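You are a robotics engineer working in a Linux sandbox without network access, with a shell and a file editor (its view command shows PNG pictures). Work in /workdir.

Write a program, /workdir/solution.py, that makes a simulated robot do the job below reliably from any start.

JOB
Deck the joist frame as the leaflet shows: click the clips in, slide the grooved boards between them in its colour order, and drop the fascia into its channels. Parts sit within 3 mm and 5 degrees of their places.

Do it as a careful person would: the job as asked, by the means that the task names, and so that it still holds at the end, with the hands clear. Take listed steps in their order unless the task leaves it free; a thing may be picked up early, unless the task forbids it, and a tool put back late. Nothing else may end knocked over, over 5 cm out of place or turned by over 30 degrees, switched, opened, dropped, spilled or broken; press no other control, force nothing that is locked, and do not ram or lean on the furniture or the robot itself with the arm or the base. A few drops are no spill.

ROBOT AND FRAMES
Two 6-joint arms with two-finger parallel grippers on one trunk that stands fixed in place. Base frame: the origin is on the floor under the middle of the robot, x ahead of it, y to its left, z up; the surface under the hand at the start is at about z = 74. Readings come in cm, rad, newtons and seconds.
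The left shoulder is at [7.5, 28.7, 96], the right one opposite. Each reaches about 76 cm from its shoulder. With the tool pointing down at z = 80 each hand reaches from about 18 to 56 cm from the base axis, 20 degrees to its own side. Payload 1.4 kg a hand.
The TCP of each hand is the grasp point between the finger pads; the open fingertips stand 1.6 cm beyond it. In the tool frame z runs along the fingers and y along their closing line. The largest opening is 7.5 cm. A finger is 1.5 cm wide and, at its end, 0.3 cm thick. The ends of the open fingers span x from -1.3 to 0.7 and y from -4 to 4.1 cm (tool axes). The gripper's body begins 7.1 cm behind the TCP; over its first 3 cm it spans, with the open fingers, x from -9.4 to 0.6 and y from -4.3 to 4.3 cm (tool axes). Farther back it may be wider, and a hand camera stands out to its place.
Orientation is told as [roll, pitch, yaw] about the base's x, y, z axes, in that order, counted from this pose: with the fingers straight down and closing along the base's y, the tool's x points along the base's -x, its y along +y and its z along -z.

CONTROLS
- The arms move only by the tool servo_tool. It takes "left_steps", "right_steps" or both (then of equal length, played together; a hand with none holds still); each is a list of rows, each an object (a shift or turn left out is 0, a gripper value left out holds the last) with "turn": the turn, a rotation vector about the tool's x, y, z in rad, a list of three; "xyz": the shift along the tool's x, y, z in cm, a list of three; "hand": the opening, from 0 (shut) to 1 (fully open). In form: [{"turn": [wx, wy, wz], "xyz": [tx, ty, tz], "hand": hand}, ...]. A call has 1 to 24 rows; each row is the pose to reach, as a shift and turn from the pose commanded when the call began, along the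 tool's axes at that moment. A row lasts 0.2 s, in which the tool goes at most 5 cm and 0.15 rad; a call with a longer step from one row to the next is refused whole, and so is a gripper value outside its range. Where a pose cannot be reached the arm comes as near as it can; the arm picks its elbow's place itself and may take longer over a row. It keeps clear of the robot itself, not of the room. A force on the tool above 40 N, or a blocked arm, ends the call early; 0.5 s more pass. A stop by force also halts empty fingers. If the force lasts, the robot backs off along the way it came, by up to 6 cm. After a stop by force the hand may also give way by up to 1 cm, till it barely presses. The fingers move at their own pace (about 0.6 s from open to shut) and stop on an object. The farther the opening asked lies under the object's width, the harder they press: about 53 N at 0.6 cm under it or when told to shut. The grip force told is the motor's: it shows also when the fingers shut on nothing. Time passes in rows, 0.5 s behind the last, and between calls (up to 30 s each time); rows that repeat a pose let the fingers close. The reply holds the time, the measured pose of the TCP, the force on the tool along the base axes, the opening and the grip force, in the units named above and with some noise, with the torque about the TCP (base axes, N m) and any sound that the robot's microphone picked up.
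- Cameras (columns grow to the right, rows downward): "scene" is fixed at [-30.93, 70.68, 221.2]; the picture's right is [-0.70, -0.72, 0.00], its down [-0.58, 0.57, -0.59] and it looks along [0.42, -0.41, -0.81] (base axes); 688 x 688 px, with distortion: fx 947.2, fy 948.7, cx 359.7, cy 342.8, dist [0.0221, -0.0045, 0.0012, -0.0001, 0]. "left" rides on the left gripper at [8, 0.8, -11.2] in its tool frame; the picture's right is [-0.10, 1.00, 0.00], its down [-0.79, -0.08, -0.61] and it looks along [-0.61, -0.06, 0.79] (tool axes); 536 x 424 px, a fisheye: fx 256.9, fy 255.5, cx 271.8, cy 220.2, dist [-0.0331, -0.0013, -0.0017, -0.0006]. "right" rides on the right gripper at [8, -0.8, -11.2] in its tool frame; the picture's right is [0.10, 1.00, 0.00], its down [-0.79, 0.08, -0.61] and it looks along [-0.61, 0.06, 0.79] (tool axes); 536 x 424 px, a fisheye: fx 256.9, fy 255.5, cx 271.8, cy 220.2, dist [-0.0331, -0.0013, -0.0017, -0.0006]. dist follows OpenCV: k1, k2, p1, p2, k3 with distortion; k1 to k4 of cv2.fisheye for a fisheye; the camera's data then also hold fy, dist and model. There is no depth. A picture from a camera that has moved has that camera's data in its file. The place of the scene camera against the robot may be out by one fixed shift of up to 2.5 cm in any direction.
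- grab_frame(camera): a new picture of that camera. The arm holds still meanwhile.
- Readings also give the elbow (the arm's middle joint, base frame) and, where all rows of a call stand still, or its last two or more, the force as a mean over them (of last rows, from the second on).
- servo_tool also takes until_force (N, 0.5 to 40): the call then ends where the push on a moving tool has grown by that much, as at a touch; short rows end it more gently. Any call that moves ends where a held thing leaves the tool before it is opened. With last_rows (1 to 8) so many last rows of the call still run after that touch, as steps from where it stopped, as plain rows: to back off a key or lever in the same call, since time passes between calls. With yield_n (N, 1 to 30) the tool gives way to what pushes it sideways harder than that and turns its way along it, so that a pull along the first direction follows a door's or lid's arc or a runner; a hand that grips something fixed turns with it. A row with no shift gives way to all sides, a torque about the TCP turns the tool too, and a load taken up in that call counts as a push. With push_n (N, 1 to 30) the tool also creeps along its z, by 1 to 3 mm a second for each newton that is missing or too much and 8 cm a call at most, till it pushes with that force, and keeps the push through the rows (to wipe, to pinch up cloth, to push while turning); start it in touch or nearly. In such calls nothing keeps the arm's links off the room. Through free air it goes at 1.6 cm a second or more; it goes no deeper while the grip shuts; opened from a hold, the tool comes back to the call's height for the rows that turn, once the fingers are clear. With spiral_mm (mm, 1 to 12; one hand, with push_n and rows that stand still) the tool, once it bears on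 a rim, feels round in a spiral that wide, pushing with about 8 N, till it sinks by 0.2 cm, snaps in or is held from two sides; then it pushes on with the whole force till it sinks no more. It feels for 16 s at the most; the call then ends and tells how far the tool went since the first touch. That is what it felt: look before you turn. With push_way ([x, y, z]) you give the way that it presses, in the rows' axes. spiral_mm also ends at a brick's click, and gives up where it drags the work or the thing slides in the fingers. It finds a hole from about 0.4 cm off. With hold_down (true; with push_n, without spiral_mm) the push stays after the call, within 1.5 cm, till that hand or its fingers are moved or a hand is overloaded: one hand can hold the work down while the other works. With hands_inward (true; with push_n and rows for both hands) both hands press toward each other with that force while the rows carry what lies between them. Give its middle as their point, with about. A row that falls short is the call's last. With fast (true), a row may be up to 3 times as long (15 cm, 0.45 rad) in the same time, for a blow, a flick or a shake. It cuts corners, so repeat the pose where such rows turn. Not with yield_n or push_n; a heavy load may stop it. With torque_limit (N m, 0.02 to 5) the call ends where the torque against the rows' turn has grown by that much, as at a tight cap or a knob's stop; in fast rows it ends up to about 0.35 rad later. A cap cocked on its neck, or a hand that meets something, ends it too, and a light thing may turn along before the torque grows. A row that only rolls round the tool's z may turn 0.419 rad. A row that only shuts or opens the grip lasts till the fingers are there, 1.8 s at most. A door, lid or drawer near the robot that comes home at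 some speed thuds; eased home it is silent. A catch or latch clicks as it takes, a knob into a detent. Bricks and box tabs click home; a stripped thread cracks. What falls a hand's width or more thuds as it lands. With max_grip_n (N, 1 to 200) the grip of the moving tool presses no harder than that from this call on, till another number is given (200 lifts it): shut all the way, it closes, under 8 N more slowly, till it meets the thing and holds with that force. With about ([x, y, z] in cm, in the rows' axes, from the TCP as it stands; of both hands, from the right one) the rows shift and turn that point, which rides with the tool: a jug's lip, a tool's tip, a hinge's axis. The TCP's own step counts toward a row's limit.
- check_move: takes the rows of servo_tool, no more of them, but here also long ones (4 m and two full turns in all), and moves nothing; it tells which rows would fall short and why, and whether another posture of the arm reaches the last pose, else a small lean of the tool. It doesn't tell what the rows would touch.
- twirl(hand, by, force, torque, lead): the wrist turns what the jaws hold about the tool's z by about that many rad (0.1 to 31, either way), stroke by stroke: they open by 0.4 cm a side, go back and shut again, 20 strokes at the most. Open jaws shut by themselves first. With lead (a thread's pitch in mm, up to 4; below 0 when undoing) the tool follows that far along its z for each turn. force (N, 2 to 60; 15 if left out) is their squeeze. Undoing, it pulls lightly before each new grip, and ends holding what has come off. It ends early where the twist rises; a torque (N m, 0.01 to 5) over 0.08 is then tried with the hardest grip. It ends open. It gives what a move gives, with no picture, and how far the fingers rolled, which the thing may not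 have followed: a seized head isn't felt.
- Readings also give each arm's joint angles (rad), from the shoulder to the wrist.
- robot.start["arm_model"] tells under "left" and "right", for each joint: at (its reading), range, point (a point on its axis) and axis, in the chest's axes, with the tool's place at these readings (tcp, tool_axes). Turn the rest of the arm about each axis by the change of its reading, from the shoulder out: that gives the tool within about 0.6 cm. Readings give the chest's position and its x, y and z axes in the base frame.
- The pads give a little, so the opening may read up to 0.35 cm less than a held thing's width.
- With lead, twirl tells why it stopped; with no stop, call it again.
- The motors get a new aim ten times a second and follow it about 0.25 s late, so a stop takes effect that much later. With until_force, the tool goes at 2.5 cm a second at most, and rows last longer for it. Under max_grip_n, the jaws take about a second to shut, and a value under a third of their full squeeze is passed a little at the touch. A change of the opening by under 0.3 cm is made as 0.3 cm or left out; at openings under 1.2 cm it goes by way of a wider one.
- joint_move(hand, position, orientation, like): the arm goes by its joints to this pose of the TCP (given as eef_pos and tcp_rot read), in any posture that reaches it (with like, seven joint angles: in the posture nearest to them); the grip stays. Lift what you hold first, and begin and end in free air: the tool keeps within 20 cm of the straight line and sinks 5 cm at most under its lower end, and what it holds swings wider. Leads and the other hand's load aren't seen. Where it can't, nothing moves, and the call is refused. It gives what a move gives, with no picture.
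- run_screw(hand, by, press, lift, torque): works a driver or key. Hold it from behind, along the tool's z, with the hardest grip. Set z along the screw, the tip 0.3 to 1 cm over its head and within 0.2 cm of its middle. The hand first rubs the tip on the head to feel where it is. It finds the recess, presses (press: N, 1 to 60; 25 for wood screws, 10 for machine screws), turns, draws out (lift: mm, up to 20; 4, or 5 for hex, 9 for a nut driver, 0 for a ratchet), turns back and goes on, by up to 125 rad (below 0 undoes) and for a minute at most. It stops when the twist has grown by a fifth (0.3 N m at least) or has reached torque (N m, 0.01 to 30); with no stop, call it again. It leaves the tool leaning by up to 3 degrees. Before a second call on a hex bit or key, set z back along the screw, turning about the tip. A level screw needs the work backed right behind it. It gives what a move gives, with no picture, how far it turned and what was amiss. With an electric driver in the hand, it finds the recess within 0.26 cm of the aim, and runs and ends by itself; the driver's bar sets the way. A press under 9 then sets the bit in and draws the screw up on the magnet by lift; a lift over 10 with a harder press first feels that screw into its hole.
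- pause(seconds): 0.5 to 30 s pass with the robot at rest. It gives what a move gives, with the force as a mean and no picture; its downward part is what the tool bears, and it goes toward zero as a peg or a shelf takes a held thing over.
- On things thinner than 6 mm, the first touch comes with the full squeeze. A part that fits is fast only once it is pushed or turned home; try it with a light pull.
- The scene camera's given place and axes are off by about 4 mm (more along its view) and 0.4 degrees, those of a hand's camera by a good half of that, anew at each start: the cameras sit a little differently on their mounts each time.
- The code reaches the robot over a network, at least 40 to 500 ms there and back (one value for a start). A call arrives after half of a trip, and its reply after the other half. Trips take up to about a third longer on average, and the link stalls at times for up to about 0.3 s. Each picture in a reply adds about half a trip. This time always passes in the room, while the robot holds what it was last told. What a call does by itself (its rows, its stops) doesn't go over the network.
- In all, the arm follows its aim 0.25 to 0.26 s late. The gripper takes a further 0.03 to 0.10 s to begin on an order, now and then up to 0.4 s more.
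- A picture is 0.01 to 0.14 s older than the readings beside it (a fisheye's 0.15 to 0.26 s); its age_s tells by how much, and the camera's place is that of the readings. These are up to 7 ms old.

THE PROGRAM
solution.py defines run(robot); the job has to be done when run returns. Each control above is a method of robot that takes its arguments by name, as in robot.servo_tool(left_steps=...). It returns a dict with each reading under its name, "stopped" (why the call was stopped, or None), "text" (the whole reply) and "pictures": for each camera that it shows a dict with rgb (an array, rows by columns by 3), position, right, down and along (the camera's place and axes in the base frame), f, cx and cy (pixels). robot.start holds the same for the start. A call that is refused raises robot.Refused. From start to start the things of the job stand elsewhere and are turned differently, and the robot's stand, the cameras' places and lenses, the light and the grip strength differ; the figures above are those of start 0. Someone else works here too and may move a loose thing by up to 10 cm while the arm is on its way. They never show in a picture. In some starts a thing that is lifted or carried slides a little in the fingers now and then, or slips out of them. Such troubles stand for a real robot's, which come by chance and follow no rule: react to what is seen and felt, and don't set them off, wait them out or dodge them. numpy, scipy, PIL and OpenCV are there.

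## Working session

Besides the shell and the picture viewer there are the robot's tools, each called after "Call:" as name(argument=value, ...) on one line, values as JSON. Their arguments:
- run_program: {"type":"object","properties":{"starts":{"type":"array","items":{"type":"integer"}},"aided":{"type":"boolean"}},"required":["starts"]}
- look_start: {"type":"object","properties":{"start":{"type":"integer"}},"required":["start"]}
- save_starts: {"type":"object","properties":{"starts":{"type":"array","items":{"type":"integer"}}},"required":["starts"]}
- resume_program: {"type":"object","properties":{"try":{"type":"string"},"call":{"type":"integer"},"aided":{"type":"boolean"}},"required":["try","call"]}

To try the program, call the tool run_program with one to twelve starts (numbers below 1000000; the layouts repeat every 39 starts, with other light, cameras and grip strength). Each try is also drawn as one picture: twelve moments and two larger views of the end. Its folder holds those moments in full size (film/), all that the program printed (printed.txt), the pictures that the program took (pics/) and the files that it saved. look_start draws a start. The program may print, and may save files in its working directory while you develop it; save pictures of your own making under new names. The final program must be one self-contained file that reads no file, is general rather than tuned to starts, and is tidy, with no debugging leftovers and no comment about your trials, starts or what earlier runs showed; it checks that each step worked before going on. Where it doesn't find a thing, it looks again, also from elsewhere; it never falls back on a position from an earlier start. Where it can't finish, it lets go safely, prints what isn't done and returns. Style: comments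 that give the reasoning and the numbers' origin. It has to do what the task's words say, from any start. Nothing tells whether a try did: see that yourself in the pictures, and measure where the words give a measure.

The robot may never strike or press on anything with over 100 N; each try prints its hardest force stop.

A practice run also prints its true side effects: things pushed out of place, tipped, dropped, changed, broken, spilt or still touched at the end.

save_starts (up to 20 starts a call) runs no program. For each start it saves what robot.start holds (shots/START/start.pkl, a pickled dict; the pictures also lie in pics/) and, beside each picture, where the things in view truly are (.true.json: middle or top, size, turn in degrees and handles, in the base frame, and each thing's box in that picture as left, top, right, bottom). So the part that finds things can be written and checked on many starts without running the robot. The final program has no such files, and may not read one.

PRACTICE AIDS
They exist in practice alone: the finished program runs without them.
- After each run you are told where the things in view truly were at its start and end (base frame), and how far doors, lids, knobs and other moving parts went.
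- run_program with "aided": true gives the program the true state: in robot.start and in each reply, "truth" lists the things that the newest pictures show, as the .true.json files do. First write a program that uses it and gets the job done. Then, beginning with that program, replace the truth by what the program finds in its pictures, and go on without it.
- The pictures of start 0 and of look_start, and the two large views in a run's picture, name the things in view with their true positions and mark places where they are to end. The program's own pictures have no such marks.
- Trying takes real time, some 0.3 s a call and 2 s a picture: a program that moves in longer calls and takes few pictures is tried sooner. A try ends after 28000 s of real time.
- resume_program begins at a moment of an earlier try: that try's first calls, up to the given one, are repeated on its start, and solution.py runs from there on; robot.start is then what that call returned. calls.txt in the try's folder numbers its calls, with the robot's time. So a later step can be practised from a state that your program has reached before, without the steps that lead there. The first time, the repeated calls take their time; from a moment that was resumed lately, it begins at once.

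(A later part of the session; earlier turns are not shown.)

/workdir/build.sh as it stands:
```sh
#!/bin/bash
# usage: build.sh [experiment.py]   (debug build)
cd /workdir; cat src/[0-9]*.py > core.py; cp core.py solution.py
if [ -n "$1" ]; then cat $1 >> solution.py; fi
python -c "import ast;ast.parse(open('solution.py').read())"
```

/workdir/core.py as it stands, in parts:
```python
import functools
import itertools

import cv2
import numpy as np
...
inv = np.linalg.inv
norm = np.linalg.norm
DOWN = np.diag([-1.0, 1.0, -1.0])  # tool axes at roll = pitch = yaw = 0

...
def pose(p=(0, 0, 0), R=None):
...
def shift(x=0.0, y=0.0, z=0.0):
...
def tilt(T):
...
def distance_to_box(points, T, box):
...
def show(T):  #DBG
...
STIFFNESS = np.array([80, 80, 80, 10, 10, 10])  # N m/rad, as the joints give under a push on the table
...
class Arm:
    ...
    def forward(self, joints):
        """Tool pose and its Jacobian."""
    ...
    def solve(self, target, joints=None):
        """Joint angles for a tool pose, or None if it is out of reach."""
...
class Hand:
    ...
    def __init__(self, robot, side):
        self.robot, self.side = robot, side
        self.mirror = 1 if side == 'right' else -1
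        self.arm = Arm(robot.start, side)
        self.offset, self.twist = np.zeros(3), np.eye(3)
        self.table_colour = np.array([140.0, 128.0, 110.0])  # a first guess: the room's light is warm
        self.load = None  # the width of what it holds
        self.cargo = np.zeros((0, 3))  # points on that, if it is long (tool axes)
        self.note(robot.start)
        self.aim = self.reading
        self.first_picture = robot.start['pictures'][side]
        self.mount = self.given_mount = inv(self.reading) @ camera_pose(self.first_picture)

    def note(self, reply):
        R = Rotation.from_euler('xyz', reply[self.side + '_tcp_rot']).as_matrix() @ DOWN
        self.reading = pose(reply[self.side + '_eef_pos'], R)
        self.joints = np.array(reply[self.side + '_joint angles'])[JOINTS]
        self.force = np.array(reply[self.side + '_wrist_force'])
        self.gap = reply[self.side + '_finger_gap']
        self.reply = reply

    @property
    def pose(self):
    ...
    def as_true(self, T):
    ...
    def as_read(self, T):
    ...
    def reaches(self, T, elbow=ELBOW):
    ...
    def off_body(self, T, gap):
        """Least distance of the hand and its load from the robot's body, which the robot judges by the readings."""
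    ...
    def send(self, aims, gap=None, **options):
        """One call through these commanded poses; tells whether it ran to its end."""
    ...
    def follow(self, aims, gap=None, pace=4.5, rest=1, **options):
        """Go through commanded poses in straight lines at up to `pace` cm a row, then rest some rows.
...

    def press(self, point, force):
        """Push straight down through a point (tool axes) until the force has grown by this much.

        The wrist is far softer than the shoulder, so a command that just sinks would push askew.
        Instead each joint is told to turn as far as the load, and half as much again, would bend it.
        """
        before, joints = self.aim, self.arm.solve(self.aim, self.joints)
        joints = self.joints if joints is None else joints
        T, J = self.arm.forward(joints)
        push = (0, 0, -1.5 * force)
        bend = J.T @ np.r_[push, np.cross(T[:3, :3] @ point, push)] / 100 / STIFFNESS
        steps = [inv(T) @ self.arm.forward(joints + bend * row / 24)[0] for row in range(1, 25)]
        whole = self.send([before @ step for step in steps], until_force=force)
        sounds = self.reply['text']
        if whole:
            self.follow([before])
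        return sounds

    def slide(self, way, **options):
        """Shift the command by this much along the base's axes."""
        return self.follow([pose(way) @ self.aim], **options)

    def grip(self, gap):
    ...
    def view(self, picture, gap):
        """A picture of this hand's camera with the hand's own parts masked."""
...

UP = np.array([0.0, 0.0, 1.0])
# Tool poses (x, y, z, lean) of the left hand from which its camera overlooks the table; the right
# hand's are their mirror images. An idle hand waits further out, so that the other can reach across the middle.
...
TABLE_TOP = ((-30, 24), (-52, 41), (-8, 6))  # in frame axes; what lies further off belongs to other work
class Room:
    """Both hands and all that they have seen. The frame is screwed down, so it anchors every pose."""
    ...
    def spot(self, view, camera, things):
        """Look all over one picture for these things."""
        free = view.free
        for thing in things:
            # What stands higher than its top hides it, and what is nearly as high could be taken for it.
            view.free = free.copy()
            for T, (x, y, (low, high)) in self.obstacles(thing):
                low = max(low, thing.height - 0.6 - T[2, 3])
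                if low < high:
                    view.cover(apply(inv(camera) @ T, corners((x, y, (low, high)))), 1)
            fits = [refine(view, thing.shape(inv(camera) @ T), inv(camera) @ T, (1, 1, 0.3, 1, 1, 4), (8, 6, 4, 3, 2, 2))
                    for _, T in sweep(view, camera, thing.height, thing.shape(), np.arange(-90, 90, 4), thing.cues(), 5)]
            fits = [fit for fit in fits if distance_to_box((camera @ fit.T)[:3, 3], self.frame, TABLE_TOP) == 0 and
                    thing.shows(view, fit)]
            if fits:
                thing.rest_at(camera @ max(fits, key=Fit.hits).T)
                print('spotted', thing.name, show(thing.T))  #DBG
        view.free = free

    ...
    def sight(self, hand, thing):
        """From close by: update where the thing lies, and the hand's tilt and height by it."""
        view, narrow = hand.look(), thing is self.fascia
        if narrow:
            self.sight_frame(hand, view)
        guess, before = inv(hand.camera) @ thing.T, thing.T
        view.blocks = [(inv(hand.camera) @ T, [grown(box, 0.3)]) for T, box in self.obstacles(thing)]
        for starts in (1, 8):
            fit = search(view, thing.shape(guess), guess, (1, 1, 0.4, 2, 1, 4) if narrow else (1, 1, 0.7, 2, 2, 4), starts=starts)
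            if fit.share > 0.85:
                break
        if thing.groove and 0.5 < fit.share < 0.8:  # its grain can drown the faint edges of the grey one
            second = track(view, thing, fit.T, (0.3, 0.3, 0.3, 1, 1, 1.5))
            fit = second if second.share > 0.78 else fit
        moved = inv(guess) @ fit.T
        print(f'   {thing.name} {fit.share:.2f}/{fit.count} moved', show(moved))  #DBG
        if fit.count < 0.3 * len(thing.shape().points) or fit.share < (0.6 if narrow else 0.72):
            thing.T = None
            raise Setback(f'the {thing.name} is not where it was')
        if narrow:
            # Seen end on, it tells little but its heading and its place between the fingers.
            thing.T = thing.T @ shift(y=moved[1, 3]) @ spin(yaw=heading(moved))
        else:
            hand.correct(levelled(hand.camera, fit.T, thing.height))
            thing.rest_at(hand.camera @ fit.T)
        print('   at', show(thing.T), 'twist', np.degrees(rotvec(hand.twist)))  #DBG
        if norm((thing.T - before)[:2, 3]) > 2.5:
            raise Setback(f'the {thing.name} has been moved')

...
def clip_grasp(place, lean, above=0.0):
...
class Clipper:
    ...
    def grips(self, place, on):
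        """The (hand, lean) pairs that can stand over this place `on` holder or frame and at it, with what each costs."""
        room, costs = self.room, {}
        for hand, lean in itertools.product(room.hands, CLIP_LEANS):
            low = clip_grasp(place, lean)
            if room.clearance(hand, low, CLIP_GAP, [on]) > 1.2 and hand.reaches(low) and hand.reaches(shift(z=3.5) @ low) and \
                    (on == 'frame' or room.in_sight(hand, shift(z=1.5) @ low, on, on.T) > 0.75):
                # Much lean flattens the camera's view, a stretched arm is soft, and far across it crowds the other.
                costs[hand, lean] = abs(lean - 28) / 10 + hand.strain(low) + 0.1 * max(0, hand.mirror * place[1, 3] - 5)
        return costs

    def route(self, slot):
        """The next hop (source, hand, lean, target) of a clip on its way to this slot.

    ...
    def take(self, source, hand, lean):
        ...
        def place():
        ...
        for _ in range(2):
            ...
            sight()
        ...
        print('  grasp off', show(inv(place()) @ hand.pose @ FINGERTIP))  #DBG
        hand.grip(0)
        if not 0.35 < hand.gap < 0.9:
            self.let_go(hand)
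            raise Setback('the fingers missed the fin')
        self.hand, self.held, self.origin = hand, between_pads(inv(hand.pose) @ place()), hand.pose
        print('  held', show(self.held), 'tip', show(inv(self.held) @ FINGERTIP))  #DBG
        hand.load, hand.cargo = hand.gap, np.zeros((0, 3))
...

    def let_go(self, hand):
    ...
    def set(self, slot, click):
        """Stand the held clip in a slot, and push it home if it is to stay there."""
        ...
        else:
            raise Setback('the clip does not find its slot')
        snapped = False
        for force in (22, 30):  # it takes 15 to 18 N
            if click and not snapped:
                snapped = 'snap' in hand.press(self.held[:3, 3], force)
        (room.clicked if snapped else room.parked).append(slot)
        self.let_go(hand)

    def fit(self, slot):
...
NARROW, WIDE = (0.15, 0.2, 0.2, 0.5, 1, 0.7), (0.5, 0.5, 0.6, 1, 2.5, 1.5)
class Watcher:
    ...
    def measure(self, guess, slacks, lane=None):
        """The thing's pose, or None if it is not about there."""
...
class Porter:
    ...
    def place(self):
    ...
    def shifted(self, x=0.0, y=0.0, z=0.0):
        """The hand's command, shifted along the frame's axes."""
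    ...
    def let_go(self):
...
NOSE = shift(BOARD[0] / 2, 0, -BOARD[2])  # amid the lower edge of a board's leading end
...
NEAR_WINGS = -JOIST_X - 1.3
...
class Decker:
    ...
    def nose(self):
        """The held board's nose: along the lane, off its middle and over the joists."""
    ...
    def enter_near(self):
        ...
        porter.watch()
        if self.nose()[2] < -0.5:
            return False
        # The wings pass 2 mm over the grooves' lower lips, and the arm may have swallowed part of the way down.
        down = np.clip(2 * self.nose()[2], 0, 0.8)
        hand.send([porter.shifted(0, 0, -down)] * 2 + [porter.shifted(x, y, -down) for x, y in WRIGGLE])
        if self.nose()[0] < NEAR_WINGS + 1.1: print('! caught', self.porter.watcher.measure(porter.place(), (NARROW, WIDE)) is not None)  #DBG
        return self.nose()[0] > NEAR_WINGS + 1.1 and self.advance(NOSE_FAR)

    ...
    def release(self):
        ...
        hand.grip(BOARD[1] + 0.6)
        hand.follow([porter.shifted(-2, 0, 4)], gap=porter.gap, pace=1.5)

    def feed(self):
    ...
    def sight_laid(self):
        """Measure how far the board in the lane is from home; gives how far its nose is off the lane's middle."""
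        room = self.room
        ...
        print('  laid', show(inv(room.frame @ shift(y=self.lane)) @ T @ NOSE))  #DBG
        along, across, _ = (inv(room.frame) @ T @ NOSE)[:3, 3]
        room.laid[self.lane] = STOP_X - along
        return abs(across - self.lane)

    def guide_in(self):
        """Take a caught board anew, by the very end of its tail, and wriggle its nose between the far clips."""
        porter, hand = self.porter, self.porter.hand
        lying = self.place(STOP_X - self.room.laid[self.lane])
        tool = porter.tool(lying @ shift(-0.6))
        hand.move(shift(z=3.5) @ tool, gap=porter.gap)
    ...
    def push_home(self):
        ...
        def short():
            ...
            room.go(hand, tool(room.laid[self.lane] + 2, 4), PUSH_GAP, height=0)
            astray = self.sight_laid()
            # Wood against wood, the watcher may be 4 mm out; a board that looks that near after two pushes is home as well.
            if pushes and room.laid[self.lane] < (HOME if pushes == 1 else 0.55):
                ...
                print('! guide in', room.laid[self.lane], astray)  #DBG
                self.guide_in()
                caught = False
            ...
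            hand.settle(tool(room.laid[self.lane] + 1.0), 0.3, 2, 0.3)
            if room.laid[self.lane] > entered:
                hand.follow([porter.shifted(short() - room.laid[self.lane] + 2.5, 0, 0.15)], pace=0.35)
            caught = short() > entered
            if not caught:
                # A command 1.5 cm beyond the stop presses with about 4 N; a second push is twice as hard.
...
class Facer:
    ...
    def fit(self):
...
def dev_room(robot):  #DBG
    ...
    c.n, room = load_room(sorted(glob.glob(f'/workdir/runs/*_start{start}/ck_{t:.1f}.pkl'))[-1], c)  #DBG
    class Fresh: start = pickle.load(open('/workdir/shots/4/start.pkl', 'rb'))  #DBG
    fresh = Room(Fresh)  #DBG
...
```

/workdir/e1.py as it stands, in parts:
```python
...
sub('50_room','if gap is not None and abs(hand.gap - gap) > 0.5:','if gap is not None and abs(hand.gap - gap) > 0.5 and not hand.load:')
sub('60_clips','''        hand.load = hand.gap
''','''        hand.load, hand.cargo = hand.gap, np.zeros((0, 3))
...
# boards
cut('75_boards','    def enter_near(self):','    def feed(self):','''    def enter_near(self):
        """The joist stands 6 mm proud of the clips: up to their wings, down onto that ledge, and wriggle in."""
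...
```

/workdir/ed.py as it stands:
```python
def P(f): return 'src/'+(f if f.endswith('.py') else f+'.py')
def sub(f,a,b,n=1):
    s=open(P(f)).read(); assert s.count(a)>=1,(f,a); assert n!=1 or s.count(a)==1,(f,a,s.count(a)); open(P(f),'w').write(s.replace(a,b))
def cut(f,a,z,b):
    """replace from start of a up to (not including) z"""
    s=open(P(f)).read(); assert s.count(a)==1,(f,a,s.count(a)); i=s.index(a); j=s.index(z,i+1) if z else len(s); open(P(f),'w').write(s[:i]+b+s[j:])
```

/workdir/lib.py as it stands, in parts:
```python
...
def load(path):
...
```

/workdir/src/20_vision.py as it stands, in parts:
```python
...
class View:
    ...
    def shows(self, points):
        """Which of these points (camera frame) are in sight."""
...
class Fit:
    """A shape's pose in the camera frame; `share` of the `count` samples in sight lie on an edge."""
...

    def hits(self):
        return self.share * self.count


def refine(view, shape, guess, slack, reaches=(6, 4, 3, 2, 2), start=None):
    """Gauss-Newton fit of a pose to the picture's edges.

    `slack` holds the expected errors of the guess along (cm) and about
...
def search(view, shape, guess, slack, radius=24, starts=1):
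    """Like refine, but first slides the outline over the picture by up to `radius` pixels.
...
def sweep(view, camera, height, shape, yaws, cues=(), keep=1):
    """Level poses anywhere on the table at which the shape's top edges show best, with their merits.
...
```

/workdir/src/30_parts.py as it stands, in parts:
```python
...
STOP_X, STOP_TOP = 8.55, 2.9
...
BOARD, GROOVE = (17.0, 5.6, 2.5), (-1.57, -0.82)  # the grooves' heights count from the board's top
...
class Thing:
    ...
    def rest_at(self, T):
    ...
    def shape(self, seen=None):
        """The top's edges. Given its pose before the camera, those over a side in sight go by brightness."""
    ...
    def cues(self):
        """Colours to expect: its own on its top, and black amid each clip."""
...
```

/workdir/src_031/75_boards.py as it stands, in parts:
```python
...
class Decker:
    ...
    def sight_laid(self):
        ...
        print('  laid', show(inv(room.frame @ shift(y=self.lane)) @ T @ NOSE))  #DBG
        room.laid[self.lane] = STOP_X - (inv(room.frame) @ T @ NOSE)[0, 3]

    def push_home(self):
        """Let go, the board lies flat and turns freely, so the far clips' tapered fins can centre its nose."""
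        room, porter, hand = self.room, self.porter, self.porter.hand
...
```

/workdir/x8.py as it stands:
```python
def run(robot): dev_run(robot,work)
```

View /workdir/v/a.png

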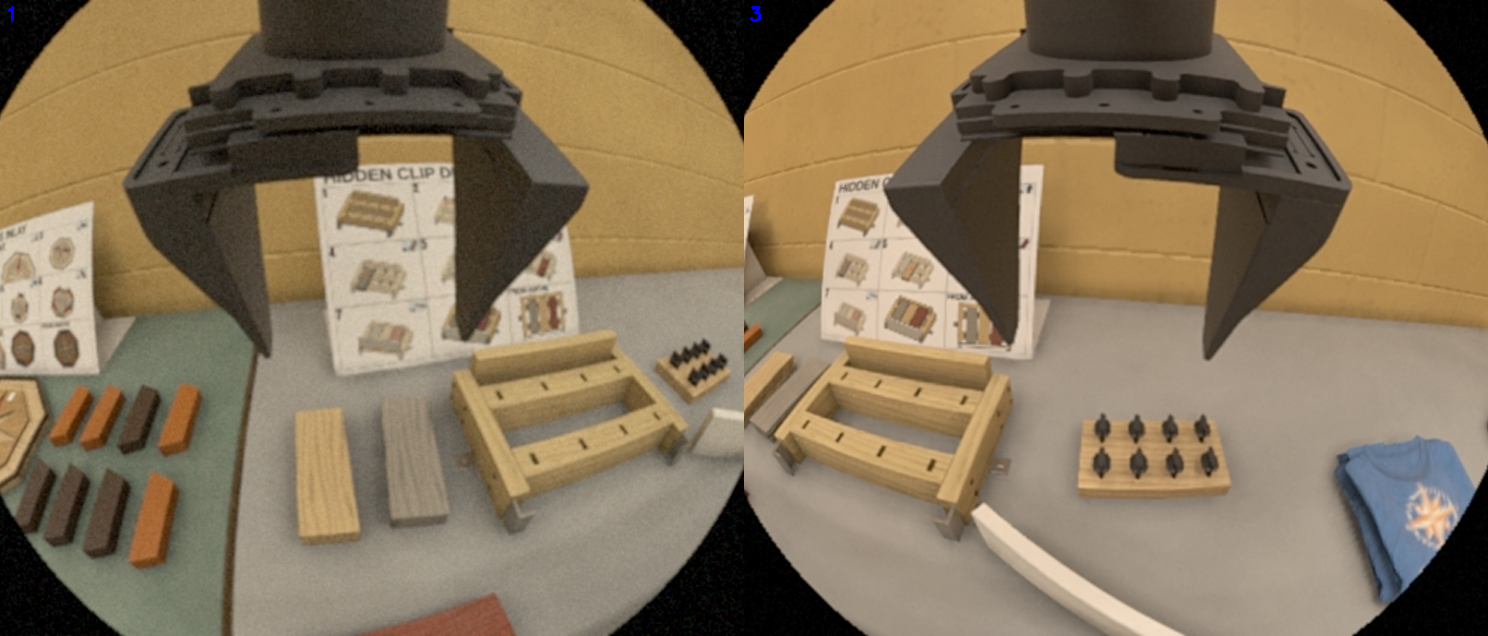

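```bash
cd /workdir && python - <<'E'
from ed import *
sub('20_vision','''    def hits(self):
        return self.share * self.count
''','''    def hits(self):
        return self.share * self.count

    def merit(self):
        """A sample off the edges weighs twice as much against it, or a part half out of sight would be drawn into the picture."""
        return (3 * self.share - 2) * self.count
''')
cut('50_room','''            fits = [refine(view, thing.shape(inv(camera) @ T)''','''        view.free = free

    def review''','''
            def fitted(T):
                return refine(view, thing.shape(T), T, (1, 1, 0.3, 1, 1, 4), (8, 6, 4, 3, 2, 2))

            found = sweep(view, camera, thing.height, thing.shape(), np.arange(-90, 90, 4), thing.cues(), 5)
            fits = [fitted(inv(camera) @ T) for _, T in found]
            best = max(fits, key=Fit.merit)
            if best.share < 0.95:
                fits += [fitted(best.T @ shift(along)) for along in np.arange(-6, 6.1, 1.5)]
            fits = [fit for fit in fits if distance_to_box((camera @ fit.T)[:3, 3], self.frame, TABLE_TOP) == 0 and
                    thing.shows(view, fit)]
            if fits:
                thing.rest_at(camera @ max(fits, key=Fit.merit).T)
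                print('spotted', thing.name, show(thing.T))  #DBG
''')
sub('50_room','''        if fit.count < 0.3 * len(thing.shape().points) or fit.share < (0.6 if narrow else 0.72):
''','''        # It lies level, and the wrist is never 11 degrees from its reading.
        tipped = not narrow and tilt(hand.reading @ hand.mount @ fit.T) > 11
        if tipped or fit.count < 0.3 * len(thing.shape().points) or fit.share < (0.6 if narrow else 0.72):
''')
# boards
sub('75_boards','''        if self.nose()[2] < -0.5:
            return False
''','''        if not -0.5 < self.nose()[2] < 0.4:  # it has missed the ledge, or hangs on the wings
            return False
''')
sub('75_boards','''        if self.nose()[0] < NEAR_WINGS + 1.1: print('! caught', self.porter.watcher.measure(porter.place(), (NARROW, WIDE)) is not None)  #DBG
''','')
sub('75_boards','''        hand.follow([porter.shifted(-2, 0, 4)], gap=porter.gap, pace=1.5)
''','''        hand.follow([porter.shifted(-2, 0, 4.5 + (hand.reading - hand.aim)[2, 3])], gap=porter.gap, pace=1.5)
''')
sub('75_boards','''"""Measure how far the board in the lane is from home; gives how far its nose is off the lane's middle."""''','''"""Measure the board in its lane: notes how far it is from home, and gives its pose."""''')
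sub('75_boards','''        along, across, _ = (inv(room.frame) @ T @ NOSE)[:3, 3]
        room.laid[self.lane] = STOP_X - along
        return abs(across - self.lane)

    def guide_in(self):''','''        room.laid[self.lane] = STOP_X - (inv(room.frame) @ T @ NOSE)[0, 3]
        return T

    def guide_in(self, lying):''')
sub('75_boards','''        lying = self.place(STOP_X - self.room.laid[self.lane])
''','')
sub('75_boards','''        hand.grip(0)
        porter.held = inv(hand.pose) @ lying
        try:
''','''        hand.grip(0)
        if abs(hand.gap - BOARD[1]) > 0.6:
            return porter.let_go()
        porter.held = inv(hand.pose) @ lying
        try:
''')
sub('75_boards','''            astray = self.sight_laid()
''','''            lying = self.sight_laid()
            astray = abs((inv(room.frame) @ lying @ NOSE)[1, 3] - self.lane)
''')
sub('75_boards','self.guide_in()','self.guide_in(lying)')
sub('75_boards','''            if room.laid[self.lane] > entered:
                hand.follow([porter.shifted(short() - room.laid[self.lane] + 2.5, 0, 0.15)], pace=0.35)
            caught = short() > entered
''','''            caught = room.laid[self.lane] > entered
            if caught:
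                hand.follow([porter.shifted(short() - room.laid[self.lane] + 2.5, 0, 0.15)], pace=0.35)
                caught = short() > entered
''')
E
./build.sh x8.py; sed -i 's/print(st,res,.*/print(st,res,flush=True) if res else None/' s2.py; python s2.py; grep -n "pop" -B12 -A6 runs/036_start44/trace.txt | sed -e 's/ \+/ /g' | cut -c1-260 | head -40
```

```text
62 ['fasc:1.4']
22 ['red :none']
15 ['fasc:none']
238- l t=223.5 n=9 at [32.65 21.61 81.86] lag [-5.08 2.05 -4.43] F [0.3 0.3 0.5] gap 1.65/0 
239- pic 31 left
240- frame 0.91/165 offset [ 0.07 0.79 -0.63] twist [-0.78 4.41 2.28]
241- l t=226.2 n=8 at [37.66 19.7 83.84] lag [-0.07 0.15 -0.25] F [-0.2 -0.1 0.2] gap 1.65/0 
242- l t=227.3 n=2 at [37.8 19.58 83.99] lag [ 0.01 0.17 -0.34] F [ 1.4 0. -0.8] gap 1.65/0 
243- pic 32 left
244- frame 0.93/220 offset [ 0.08 0.77 -1.12] twist [-1.09 4.67 1.54]
245- l t=228.9 n=3 at [37.82 19.43 82.68] lag [0.1 0.04 0.05] F [ 0.3 -0.8 0.3] gap 1.65/0 
246- l t=230.1 n=2 at [37.72 19.53 82.23] lag [ 0.09 0.02 -0.01] F [0.4 0. 0.5] gap 1.65/0 
247- grasp off [-0.35 -0.05 1.45] [-179.37 30.37 179.84]
248- l t=231.6 n=3 at [37.71 19.57 82.2 ] lag [ 0.08 0.06 -0.04] F [-2.4 0.5 1.9] gap 0.56/53 
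249- held [1.01 0. 3. ] [180. -30.42 180. ] tip [-0.36 0. 1.42] [180. 30.42 180. ]
250: l t=233.6 n=6 at [37.51 19.76 84.64] lag [-0.12 0.25 -0.6 ] F [-0.3 0.1 -0.6] gap 0.56/54 ['heard: pop']
251:! 233.6 ['heard: pop']
252- l t=234.9 n=3 at [37.7 19.65 86.24] lag [-0.01 0.09 -0.36] F [-0.9 -0.3 -0.4] gap 0.56/54 
253- pic 33 left
254- clip 1.00/45 moved [ 0.01 -0.02 -0.08] [-0.13 -1.36 -0.14]
255- frame 0.95/244 offset [ 0.05 0.74 -1.13] twist [-1.11 4.67 1.55]
256- clip at [-0.06 0.03 4.05] [-0.42 -0.68 -0.19]
257- l t=238.2 n=11 at [37.89 19.53 84.17] lag [ 0.11 0.05 -0.03] F [-0.6 0.2 0.1] gap 0.56/54 
```

```bash
cd /workdir && sed -n 205,282p runs/036_start44/trace.txt | sed -e 's/ \+/ /g' | grep -v "pic \|frame 0\|frame 1\| clip [01]" | cut -c1-250; grep -l "heard: pop" runs/03*/trace.txt
```

```text
 l t=188.3 n=6 at [ 44.8 -14.74 80.83] lag [-0.19 0.17 -1.19] F [-0.2 -0.2 -0.1] gap 0.56/55 
 l t=192.9 n=19 at [37.79 19.56 86.58] lag [ 0.06 0. -0.14] F [-0.2 0. 0.5] gap 0.54/54 
 clip at [ 0.19 -0.86 5.14] [-3.84 -1.7 -1.09]
 l t=196.4 n=12 at [37.61 19.52 83.81] lag [ 0.01 -0.03 -0.16] F [-0.2 0.5 0.7] gap 0.54/54 
 clip at [0.03 0.13 1.64] [-0.08 0.66 -0.35]
 l t=199.7 n=11 at [37.64 19.55 83.88] lag [ 0.02 -0.05 -0.17] F [ 0.4 -0.1 1.3] gap 0.54/54 
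 clip at [ 0.06 -0.13 1.61] [-0. 1.15 -0.79]
 l t=203.0 n=11 at [37.53 19.62 83.89] lag [ 0.06 -0. -0.2 ] F [ 0.6 -0.2 0.2] gap 0.54/54 
 clip at [0.15 0.14 1.51] [0.12 0.14 0.12]
 l t=206.5 n=12 at [37.46 19.53 84.07] lag [ 0.09 -0.05 -0.1 ] F [-0.1 1. 0.9] gap 0.54/54 
 clip at [ 0.06 -0.02 1.72] [ 0.34 1.52 -0.17]
 l t=209.0 n=7 at [37.66 19.51 82.34] lag [ 0.28 -0.09 -0.04] F [0.2 0.1 2.6] gap 0.54/54 
 clip at [ 0.28 -0.05 -0.03] [0.44 1.12 0.02]
 l t=213.1 n=24 at [37.18 19.31 81.9 ] lag [15.72 -6.06 6.58] F [-0.2 0.6 12.2] gap 0.54/54 {'until_force': 22} ["left hand out of reach, approached as far as the arm can: row 11 (row 11: the arm would meet the robot's body; short by 0.6 cm and 0.017
 l t=215.7 n=24 at [37.2 19.36 81.9 ] lag [21.71 -8.09 6.65] F [-1.1 0. 13.3] gap 0.54/54 {'until_force': 30} ["left hand out of reach, approached as far as the arm can: row 1 (row 1: the arm would meet the robot's body; short by 1.1 cm and 0.035 rad
 l t=218.8 n=3 at [37.12 19.58 81.75] lag [-0.07 0.22 -0.15] F [ 1.2 1. 11.8] gap 1.66/0 ['heard: snap']
 l t=220.7 n=6 at [31.37 21.8 81.3 ] lag [-5.25 2.44 -4.42] F [ 0.7 0.2 -0.8] gap 1.65/0 
HOP ('slot', (-5.0, 9.6)) left 30 (-5.0, 9.6)
 l t=223.5 n=9 at [32.65 21.61 81.86] lag [-5.08 2.05 -4.43] F [0.3 0.3 0.5] gap 1.65/0 
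 l t=226.2 n=8 at [37.66 19.7 83.84] lag [-0.07 0.15 -0.25] F [-0.2 -0.1 0.2] gap 1.65/0 
 l t=227.3 n=2 at [37.8 19.58 83.99] lag [ 0.01 0.17 -0.34] F [ 1.4 0. -0.8] gap 1.65/0 
 l t=228.9 n=3 at [37.82 19.43 82.68] lag [0.1 0.04 0.05] F [ 0.3 -0.8 0.3] gap 1.65/0 
 l t=230.1 n=2 at [37.72 19.53 82.23] lag [ 0.09 0.02 -0.01] F [0.4 0. 0.5] gap 1.65/0 
 grasp off [-0.35 -0.05 1.45] [-179.37 30.37 179.84]
 l t=231.6 n=3 at [37.71 19.57 82.2 ] lag [ 0.08 0.06 -0.04] F [-2.4 0.5 1.9] gap 0.56/53 
 held [1.01 0. 3. ] [180. -30.42 180. ] tip [-0.36 0. 1.42] [180. 30.42 180. ]
 l t=233.6 n=6 at [37.51 19.76 84.64] lag [-0.12 0.25 -0.6 ] F [-0.3 0.1 -0.6] gap 0.56/54 ['heard: pop']
! 233.6 ['heard: pop']
 l t=234.9 n=3 at [37.7 19.65 86.24] lag [-0.01 0.09 -0.36] F [-0.9 -0.3 -0.4] gap 0.56/54 
 clip at [-0.06 0.03 4.05] [-0.42 -0.68 -0.19]
 l t=238.2 n=11 at [37.89 19.53 84.17] lag [ 0.11 0.05 -0.03] F [-0.6 0.2 0.1] gap 0.56/54 
 clip at [0.29 0.03 2. ] [-0.22 -1.31 -0.3 ]
 l t=241.5 n=11 at [37.72 19.54 83.91] lag [ 0.1 0.02 -0.03] F [ 0.4 -0.5 1. ] gap 0.56/54 
 clip at [0.05 0.03 1.65] [ 0.4 -0.09 -0.09]
 l t=244.0 n=7 at [37.82 19.54 82.41] lag [ 0.2 -0.02 0.17] F [-1.7 0.2 3.6] gap 0.56/54 
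 clip at [ 0.18 -0.01 0.11] [ 0.35 -0.49 -0.05]
 l t=250.3 n=24 at [37.79 19.44 82.26] lag [14.05 -4.76 6.24] F [-1.8 1.3 5.3] gap 0.56/54 {'until_force': 22} ['heard: snap', "stopped in row 21 (left hand): the force on the tool changed by as much as was asked; the commanded pose now lies on the r
 l t=251.8 n=3 at [37.67 19.39 82.19] lag [-0.12 -0.05 -0.07] F [-0.7 1.1 1.6] gap 1.66/0 
 l t=253.7 n=6 at [36.49 19.61 85.02] lag [-0.83 0.17 -1.12] F [ 0.7 0.1 -1.4] gap 1.66/0 
MARK clip 5 call 128 t 253.7
HOP ('seat', (2.5, 1.9)) right 30 (-5.0, 3.2)
 l t=257.7 n=14 at [ 27.99 44.94 101.2 ] lag [-0.01 -0.06 -0.8 ] F [-0.6 -1.4 -0.5] gap 1.66/0 
 r t=261.7 n=16 at [ 42.35 -18.26 83.75] lag [-0.31 -0.17 -0.43] F [1.1 0.5 0.2] gap 1.66/0 
 clip holder 1.00/134 moved [ 0.1 0.88 -0.26] [-0.47 -0.65 0.48]
 at [ 40.59 -17.59 76. ] [ 0. 0. -38.3] twist [-1.67 0.23 0.61]
 r t=263.8 n=5 at [ 43.24 -17.36 81.04] lag [-0.3 -0.27 -0.38] F [-0.5 -0.2 0.5] gap 1.66/0 
 clip holder 1.00/126 moved [-0.04 0.04 -0.04] [0.06 0.06 0.12]
 at [ 40.58 -17.55 76. ] [ 0. 0. -38.18] twist [-1.75 0.22 0.61]
runs/031_start21/trace.txt
runs/036_start44/trace.txt
```

```bash
cd /workdir && grep -n "t=213.1\|t=215.7\|t=250.3" runs/036_start44/trace.txt | sed -e 's/ \+/ /g' | cut -c1-1200; grep -h "out of reach" runs/03[1-6]*/trace.txt | sed -e 's/ \+/ /g' | sed -e 's/.*gap [0-9./]* //' | cut -c1-330 | sed -e 's/[0-9.]\+/N/g' | sort | uniq -c | sort -rn | head -12; grep -c "until_force.*out of reach" runs/03[1-6]*/trace.txt | grep -v ":0"
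```

```text
233: l t=213.1 n=24 at [37.18 19.31 81.9 ] lag [15.72 -6.06 6.58] F [-0.2 0.6 12.2] gap 0.54/54 {'until_force': 22} ["left hand out of reach, approached as far as the arm can: row 11 (row 11: the arm would meet the robot's body; short by 0.6 cm and 0.017 rad)"]
234: l t=215.7 n=24 at [37.2 19.36 81.9 ] lag [21.71 -8.09 6.65] F [-1.1 0. 13.3] gap 0.54/54 {'until_force': 30} ["left hand out of reach, approached as far as the arm can: row 1 (row 1: the arm would meet the robot's body; short by 1.1 cm and 0.035 rad)"]
269: l t=250.3 n=24 at [37.79 19.44 82.26] lag [14.05 -4.76 6.24] F [-1.8 1.3 5.3] gap 0.56/54 {'until_force': 22} ['heard: snap', "stopped in row 21 (left hand): the force on the tool changed by as much as was asked; the commanded pose now lies on the row's line, as far along as the tool got"]
      5 {'until_force': N} ["right hand out of reach, approached as far as the arm can: row N (row N: the arm would meet the robot's body; short by N cm and N rad)", 'heard: snap', "stopped in row N (right hand): the force on the tool changed by as much as was asked; the commanded pose now lies on the row's line, as far along 
      4 ['left hand out of reach, approached as far as the arm can: row N (row N: joint N at its end (N is at the shoulder); short by N cm and N rad)']
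      2 {'until_force': N} ["left hand out of reach, approached as far as the arm can: row N (row N: the arm would meet the robot's body; short by N cm and N rad)"]
      2 ["right hand out of reach, approached as far as the arm can: row N (row N: the arm would meet the robot's body; short by N cm and N rad)"]
      1 {'until_force': N} ["left hand out of reach, approached as far as the arm can: row N (row N: the arm would meet the robot's body; short by N cm and N rad)", 'heard: snap']
      1 ['right hand out of reach, approached as far as the arm can: row N (row N: the arm is stretched; short by N cm and N rad)']
      1 ["left hand out of reach, approached as far as the arm can: row N (row N: the arm would meet the robot's body; short by N cm and N rad)"]
runs/031_start36/trace.txt:2
runs/031_start37/trace.txt:1
runs/036_start44/trace.txt:2
runs/036_start52/trace.txt:1
runs/036_start62/trace.txt:1
runs/036_start63/trace.txt:1
```

```bash
cd /workdir && python - <<'E'
from ed import *
cut('40_hand','    def press(self, point, force):','    def slide(self','''    def bent(self, T, point, forces):
        """Commands with which the tool at T (as read) pushes straight down through a point (tool axes) with these forces.

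        The wrist is far softer than the shoulder, so a command that just sinks would push askew.
        Instead each joint is told to turn as far as the load would bend it.
        """
        joints = self.arm.solve(T, self.joints)
        joints = self.joints if joints is None else joints
        free, J = self.arm.forward(joints)
        bend = J.T @ np.r_[-UP, np.cross(free[:3, :3] @ point, -UP)] / 100 / STIFFNESS
        return [T @ inv(free) @ self.arm.forward(joints + bend * force)[0] for force in forces]

    def press(self, point, force):
        """Push down until the force has grown by this much; the command goes half as far again, for the joints' friction."""
        before = self.aim
        aims = self.bent(before, point, np.arange(1, 25) / 16 * force)
        self.send(aims, until_force=force)
        if not self.reply['stopped']:
            last_row = re.search(r'the arm can: row (\\d+)', self.reply['text'])
            self.aim = aims[int(last_row[1]) - 1 if last_row else -1]
            self.follow([before])

''')
sub('10_geom','import itertools\n','import itertools\nimport re\n')
sub('10_geom','''DOWN = np.diag''','''UP = np.array([0.0, 0.0, 1.0])
DOWN = np.diag''')
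sub('50_room','UP = np.array([0.0, 0.0, 1.0])\n','')
sub('40_hand','''        self.load = None  # the width''','''        self.sounds = set()  # heard during its calls
        self.load = None  # the width''')
sub('40_hand','''        self.reply = reply
''','''        self.reply = reply
        self.sounds.update(sound for sound in ('snap', 'pop') if re.search(f'heard.*{sound}', reply['text']))
''')
sub('60_clips','''        snapped = False
        for force in (22, 30):  # it takes 15 to 18 N
            if click and not snapped:
                snapped = 'snap' in hand.press(self.held[:3, 3], force)
        (room.clicked if snapped else room.parked).append(slot)
        self.let_go(hand)
''','''        hand.sounds.clear()
        for force in (22, 30):  # it takes 15 to 18 N
            if click and 'snap' not in hand.sounds:
                hand.press(self.held[:3, 3], force)
        self.let_go(hand)
        (room.clicked if 'snap' in hand.sounds else room.parked).append(slot)
''')
E
./build.sh x8.py; cat > s3.py <<'E'
from dv import *
class S: start=pickle.load(open('shots/4/start.pkl','rb'))
print(repr(S.start.get('text'))[:100])
room=Room(S)
for h in room.hands:
  for y in (19.6,10,0,-9.6):
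    out=[]
    for lean in range(10,45,5):
        place=shift(38.2,y,79); T=clip_grasp(place,lean)
        if not h.reaches(T): out.append('  -  '); continue
        pt=(inv(T)@place)[:3,3]
        out.append('/'.join(f'{h.off_body(P,0.6):.1f}' for P in h.bent(T,pt,[15,24])))
    print(h.side,y,out)
E
python s3.py; grep -h "until_force" runs/036*/trace.txt | grep -o "stopped in row [0-9]*\|heard: snap" | sort | uniq -c
```

```text
'time_s: 0.0\nleft_eef_pos: [25.88, 8.51, 99.02]\nleft_tcp_rot: [-0.007, 0.002, -0.005]\nleft_wrist_
left 19.6 ['8.2/7.3', '6.5/5.3', '4.8/3.3', '3.3/1.4', '1.8/-0.4', '0.5/-2.0', '-0.7/-2.0']
left 10 ['8.2/7.4', '6.6/5.6', '5.1/3.8', '3.7/2.0', '2.4/0.4', '1.2/-1.1', '0.2/-2.0']
left 0 ['8.4/7.7', '6.9/5.9', '5.5/4.3', '4.1/2.7', '2.9/1.2', '1.8/-0.1', '0.9/-1.3']
left -9.6 ['8.6/8.0', '7.2/6.3', '5.8/4.7', '4.5/3.2', '3.3/1.8', '2.3/0.6', '1.4/-0.5']
right 19.6 ['  -  ', '  -  ', '  -  ', '  -  ', '  -  ', '  -  ', '  -  ']
right 10 ['8.7/8.1', '7.2/6.4', '5.8/4.8', '4.5/3.3', '3.4/1.9', '2.3/0.6', '1.4/-0.5']
right 0 ['8.4/7.7', '6.9/5.9', '5.5/4.3', '4.1/2.7', '2.9/1.2', '1.8/-0.1', '0.9/-1.3']
right -9.6 ['8.2/7.5', '6.7/5.6', '5.1/3.8', '3.7/2.1', '2.4/0.5', '1.2/-1.0', '0.2/-2.0']
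     88 heard: snap
      1 stopped in row 16
     16 stopped in row 17
     38 stopped in row 18
     28 stopped in row 19
      3 stopped in row 20
      1 stopped in row 21
      1 stopped in row 22
      1 stopped in row 23
```

```bash
cd /workdir && python - <<'E'
from ed import *
sub('60_clips','''0.1 * max(0, hand.mirror * place[1, 3] - 5)
''','''0.1 * max(0, hand.mirror * place[1, 3] - 5)
                if on == 'frame':  # the robot judges the command, which a press takes far back towards its body
                    pressed = hand.as_true(hand.bent(hand.as_read(low), (inv(low) @ place)[:3, 3], [24])[0])
                    costs[hand, lean] += max(0, 1.5 - hand.off_body(pressed, 0))
''')
E
./build.sh x8.py; grep -c . plan_b.out; tail -45 plan_b.out | cut -c1-170 | head -20
```

```text
39
0 [53.3  5. ] F: r15/3 ->[-21. -27.]@90 | l25/5 ->[ 3. 21.]@0 l10/2 | l10/2 | l10/2 | F r20/4 7s
1 [53.3  5. ] F: r15/3 ->[-18. -27.]@-60 | l10/2 | l25/5 ->[ 3. 30.]@0 l10/2 | l10/2 | F r20/4 16s
2 [48.3  0. ] F: r15/3 ->[-21. -27.]@90 | l0/0 | l0/0 | l5/1 | F r15/3 2s
3 [43.3  5. ] | l0/0 | l0/0 | l0/0 | F r15/3 1s
4 [53.3 10. ] F: r15/3 ->[-24. -27.]@90 | l10/2 | l15/3 | l10/2 | F l20/4 6s
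5 [43.3 10. ] F: r15/3 ->[-18. -27.]@90 | l0/0 | l0/0 | l0/0 | F r15/3 2s
6 [43.3  0. ] | l0/0 | l0/0 | l0/0 | F r15/3 1s
7 [53.3 10. ] F: r15/3 ->[-18. -24.]@120 | l15/3 | l10/2 | l10/2 | F l20/4 10s
8 [53.3  5. ] F: r15/3 ->[-18. -27.]@90 | l10/2 | l10/2 | l10/2 | F r20/4 9s
9 [48.3 15. ] F: l15/3 ->[-18. -24.]@-60 | l0/0 | l0/0 | l0/0 | F l15/3 2s
10 [58.3  5. ] | l20/4 | l20/4 | l20/4 | F r35/7 2s
11 [58.3 -5. ] | l20/4 | l25/5 | l40/8 | F r15/3 2s
12 [53.3  5. ] | l25/5 ->[ 3. 21.]@0 l10/2 | l10/2 | l10/2 | F r20/4 2s
13 [48.3  5. ] | l0/0 | l5/1 | l0/0 | F r15/3 1s
14 [43.3  5. ] F: l25/5 ->[-21. -27.]@-90 | l0/0 | l0/0 | l0/0 | F r15/3 11s
15 [43.3 -5. ] F: r15/3 ->[-21. -27.]@90 | l0/0 | l0/0 | r0/0 | F r15/3 3s
16 [53.3 -5. ] | l25/5 ->[ 3. 24.]@0 l10/2 | l15/3 | r10/2 | F r15/3 2s
17 [53.3  0. ] F: r15/3 ->[-24. -27.]@90 | l10/2 | l10/2 | l15/3 | F r15/3 2s
18 [53.3  0. ] | l10/2 | l15/3 | l15/3 | F r15/3 1s
19 [53.3  5. ] | l10/2 | l10/2 | l10/2 | F r20/4 1s
```

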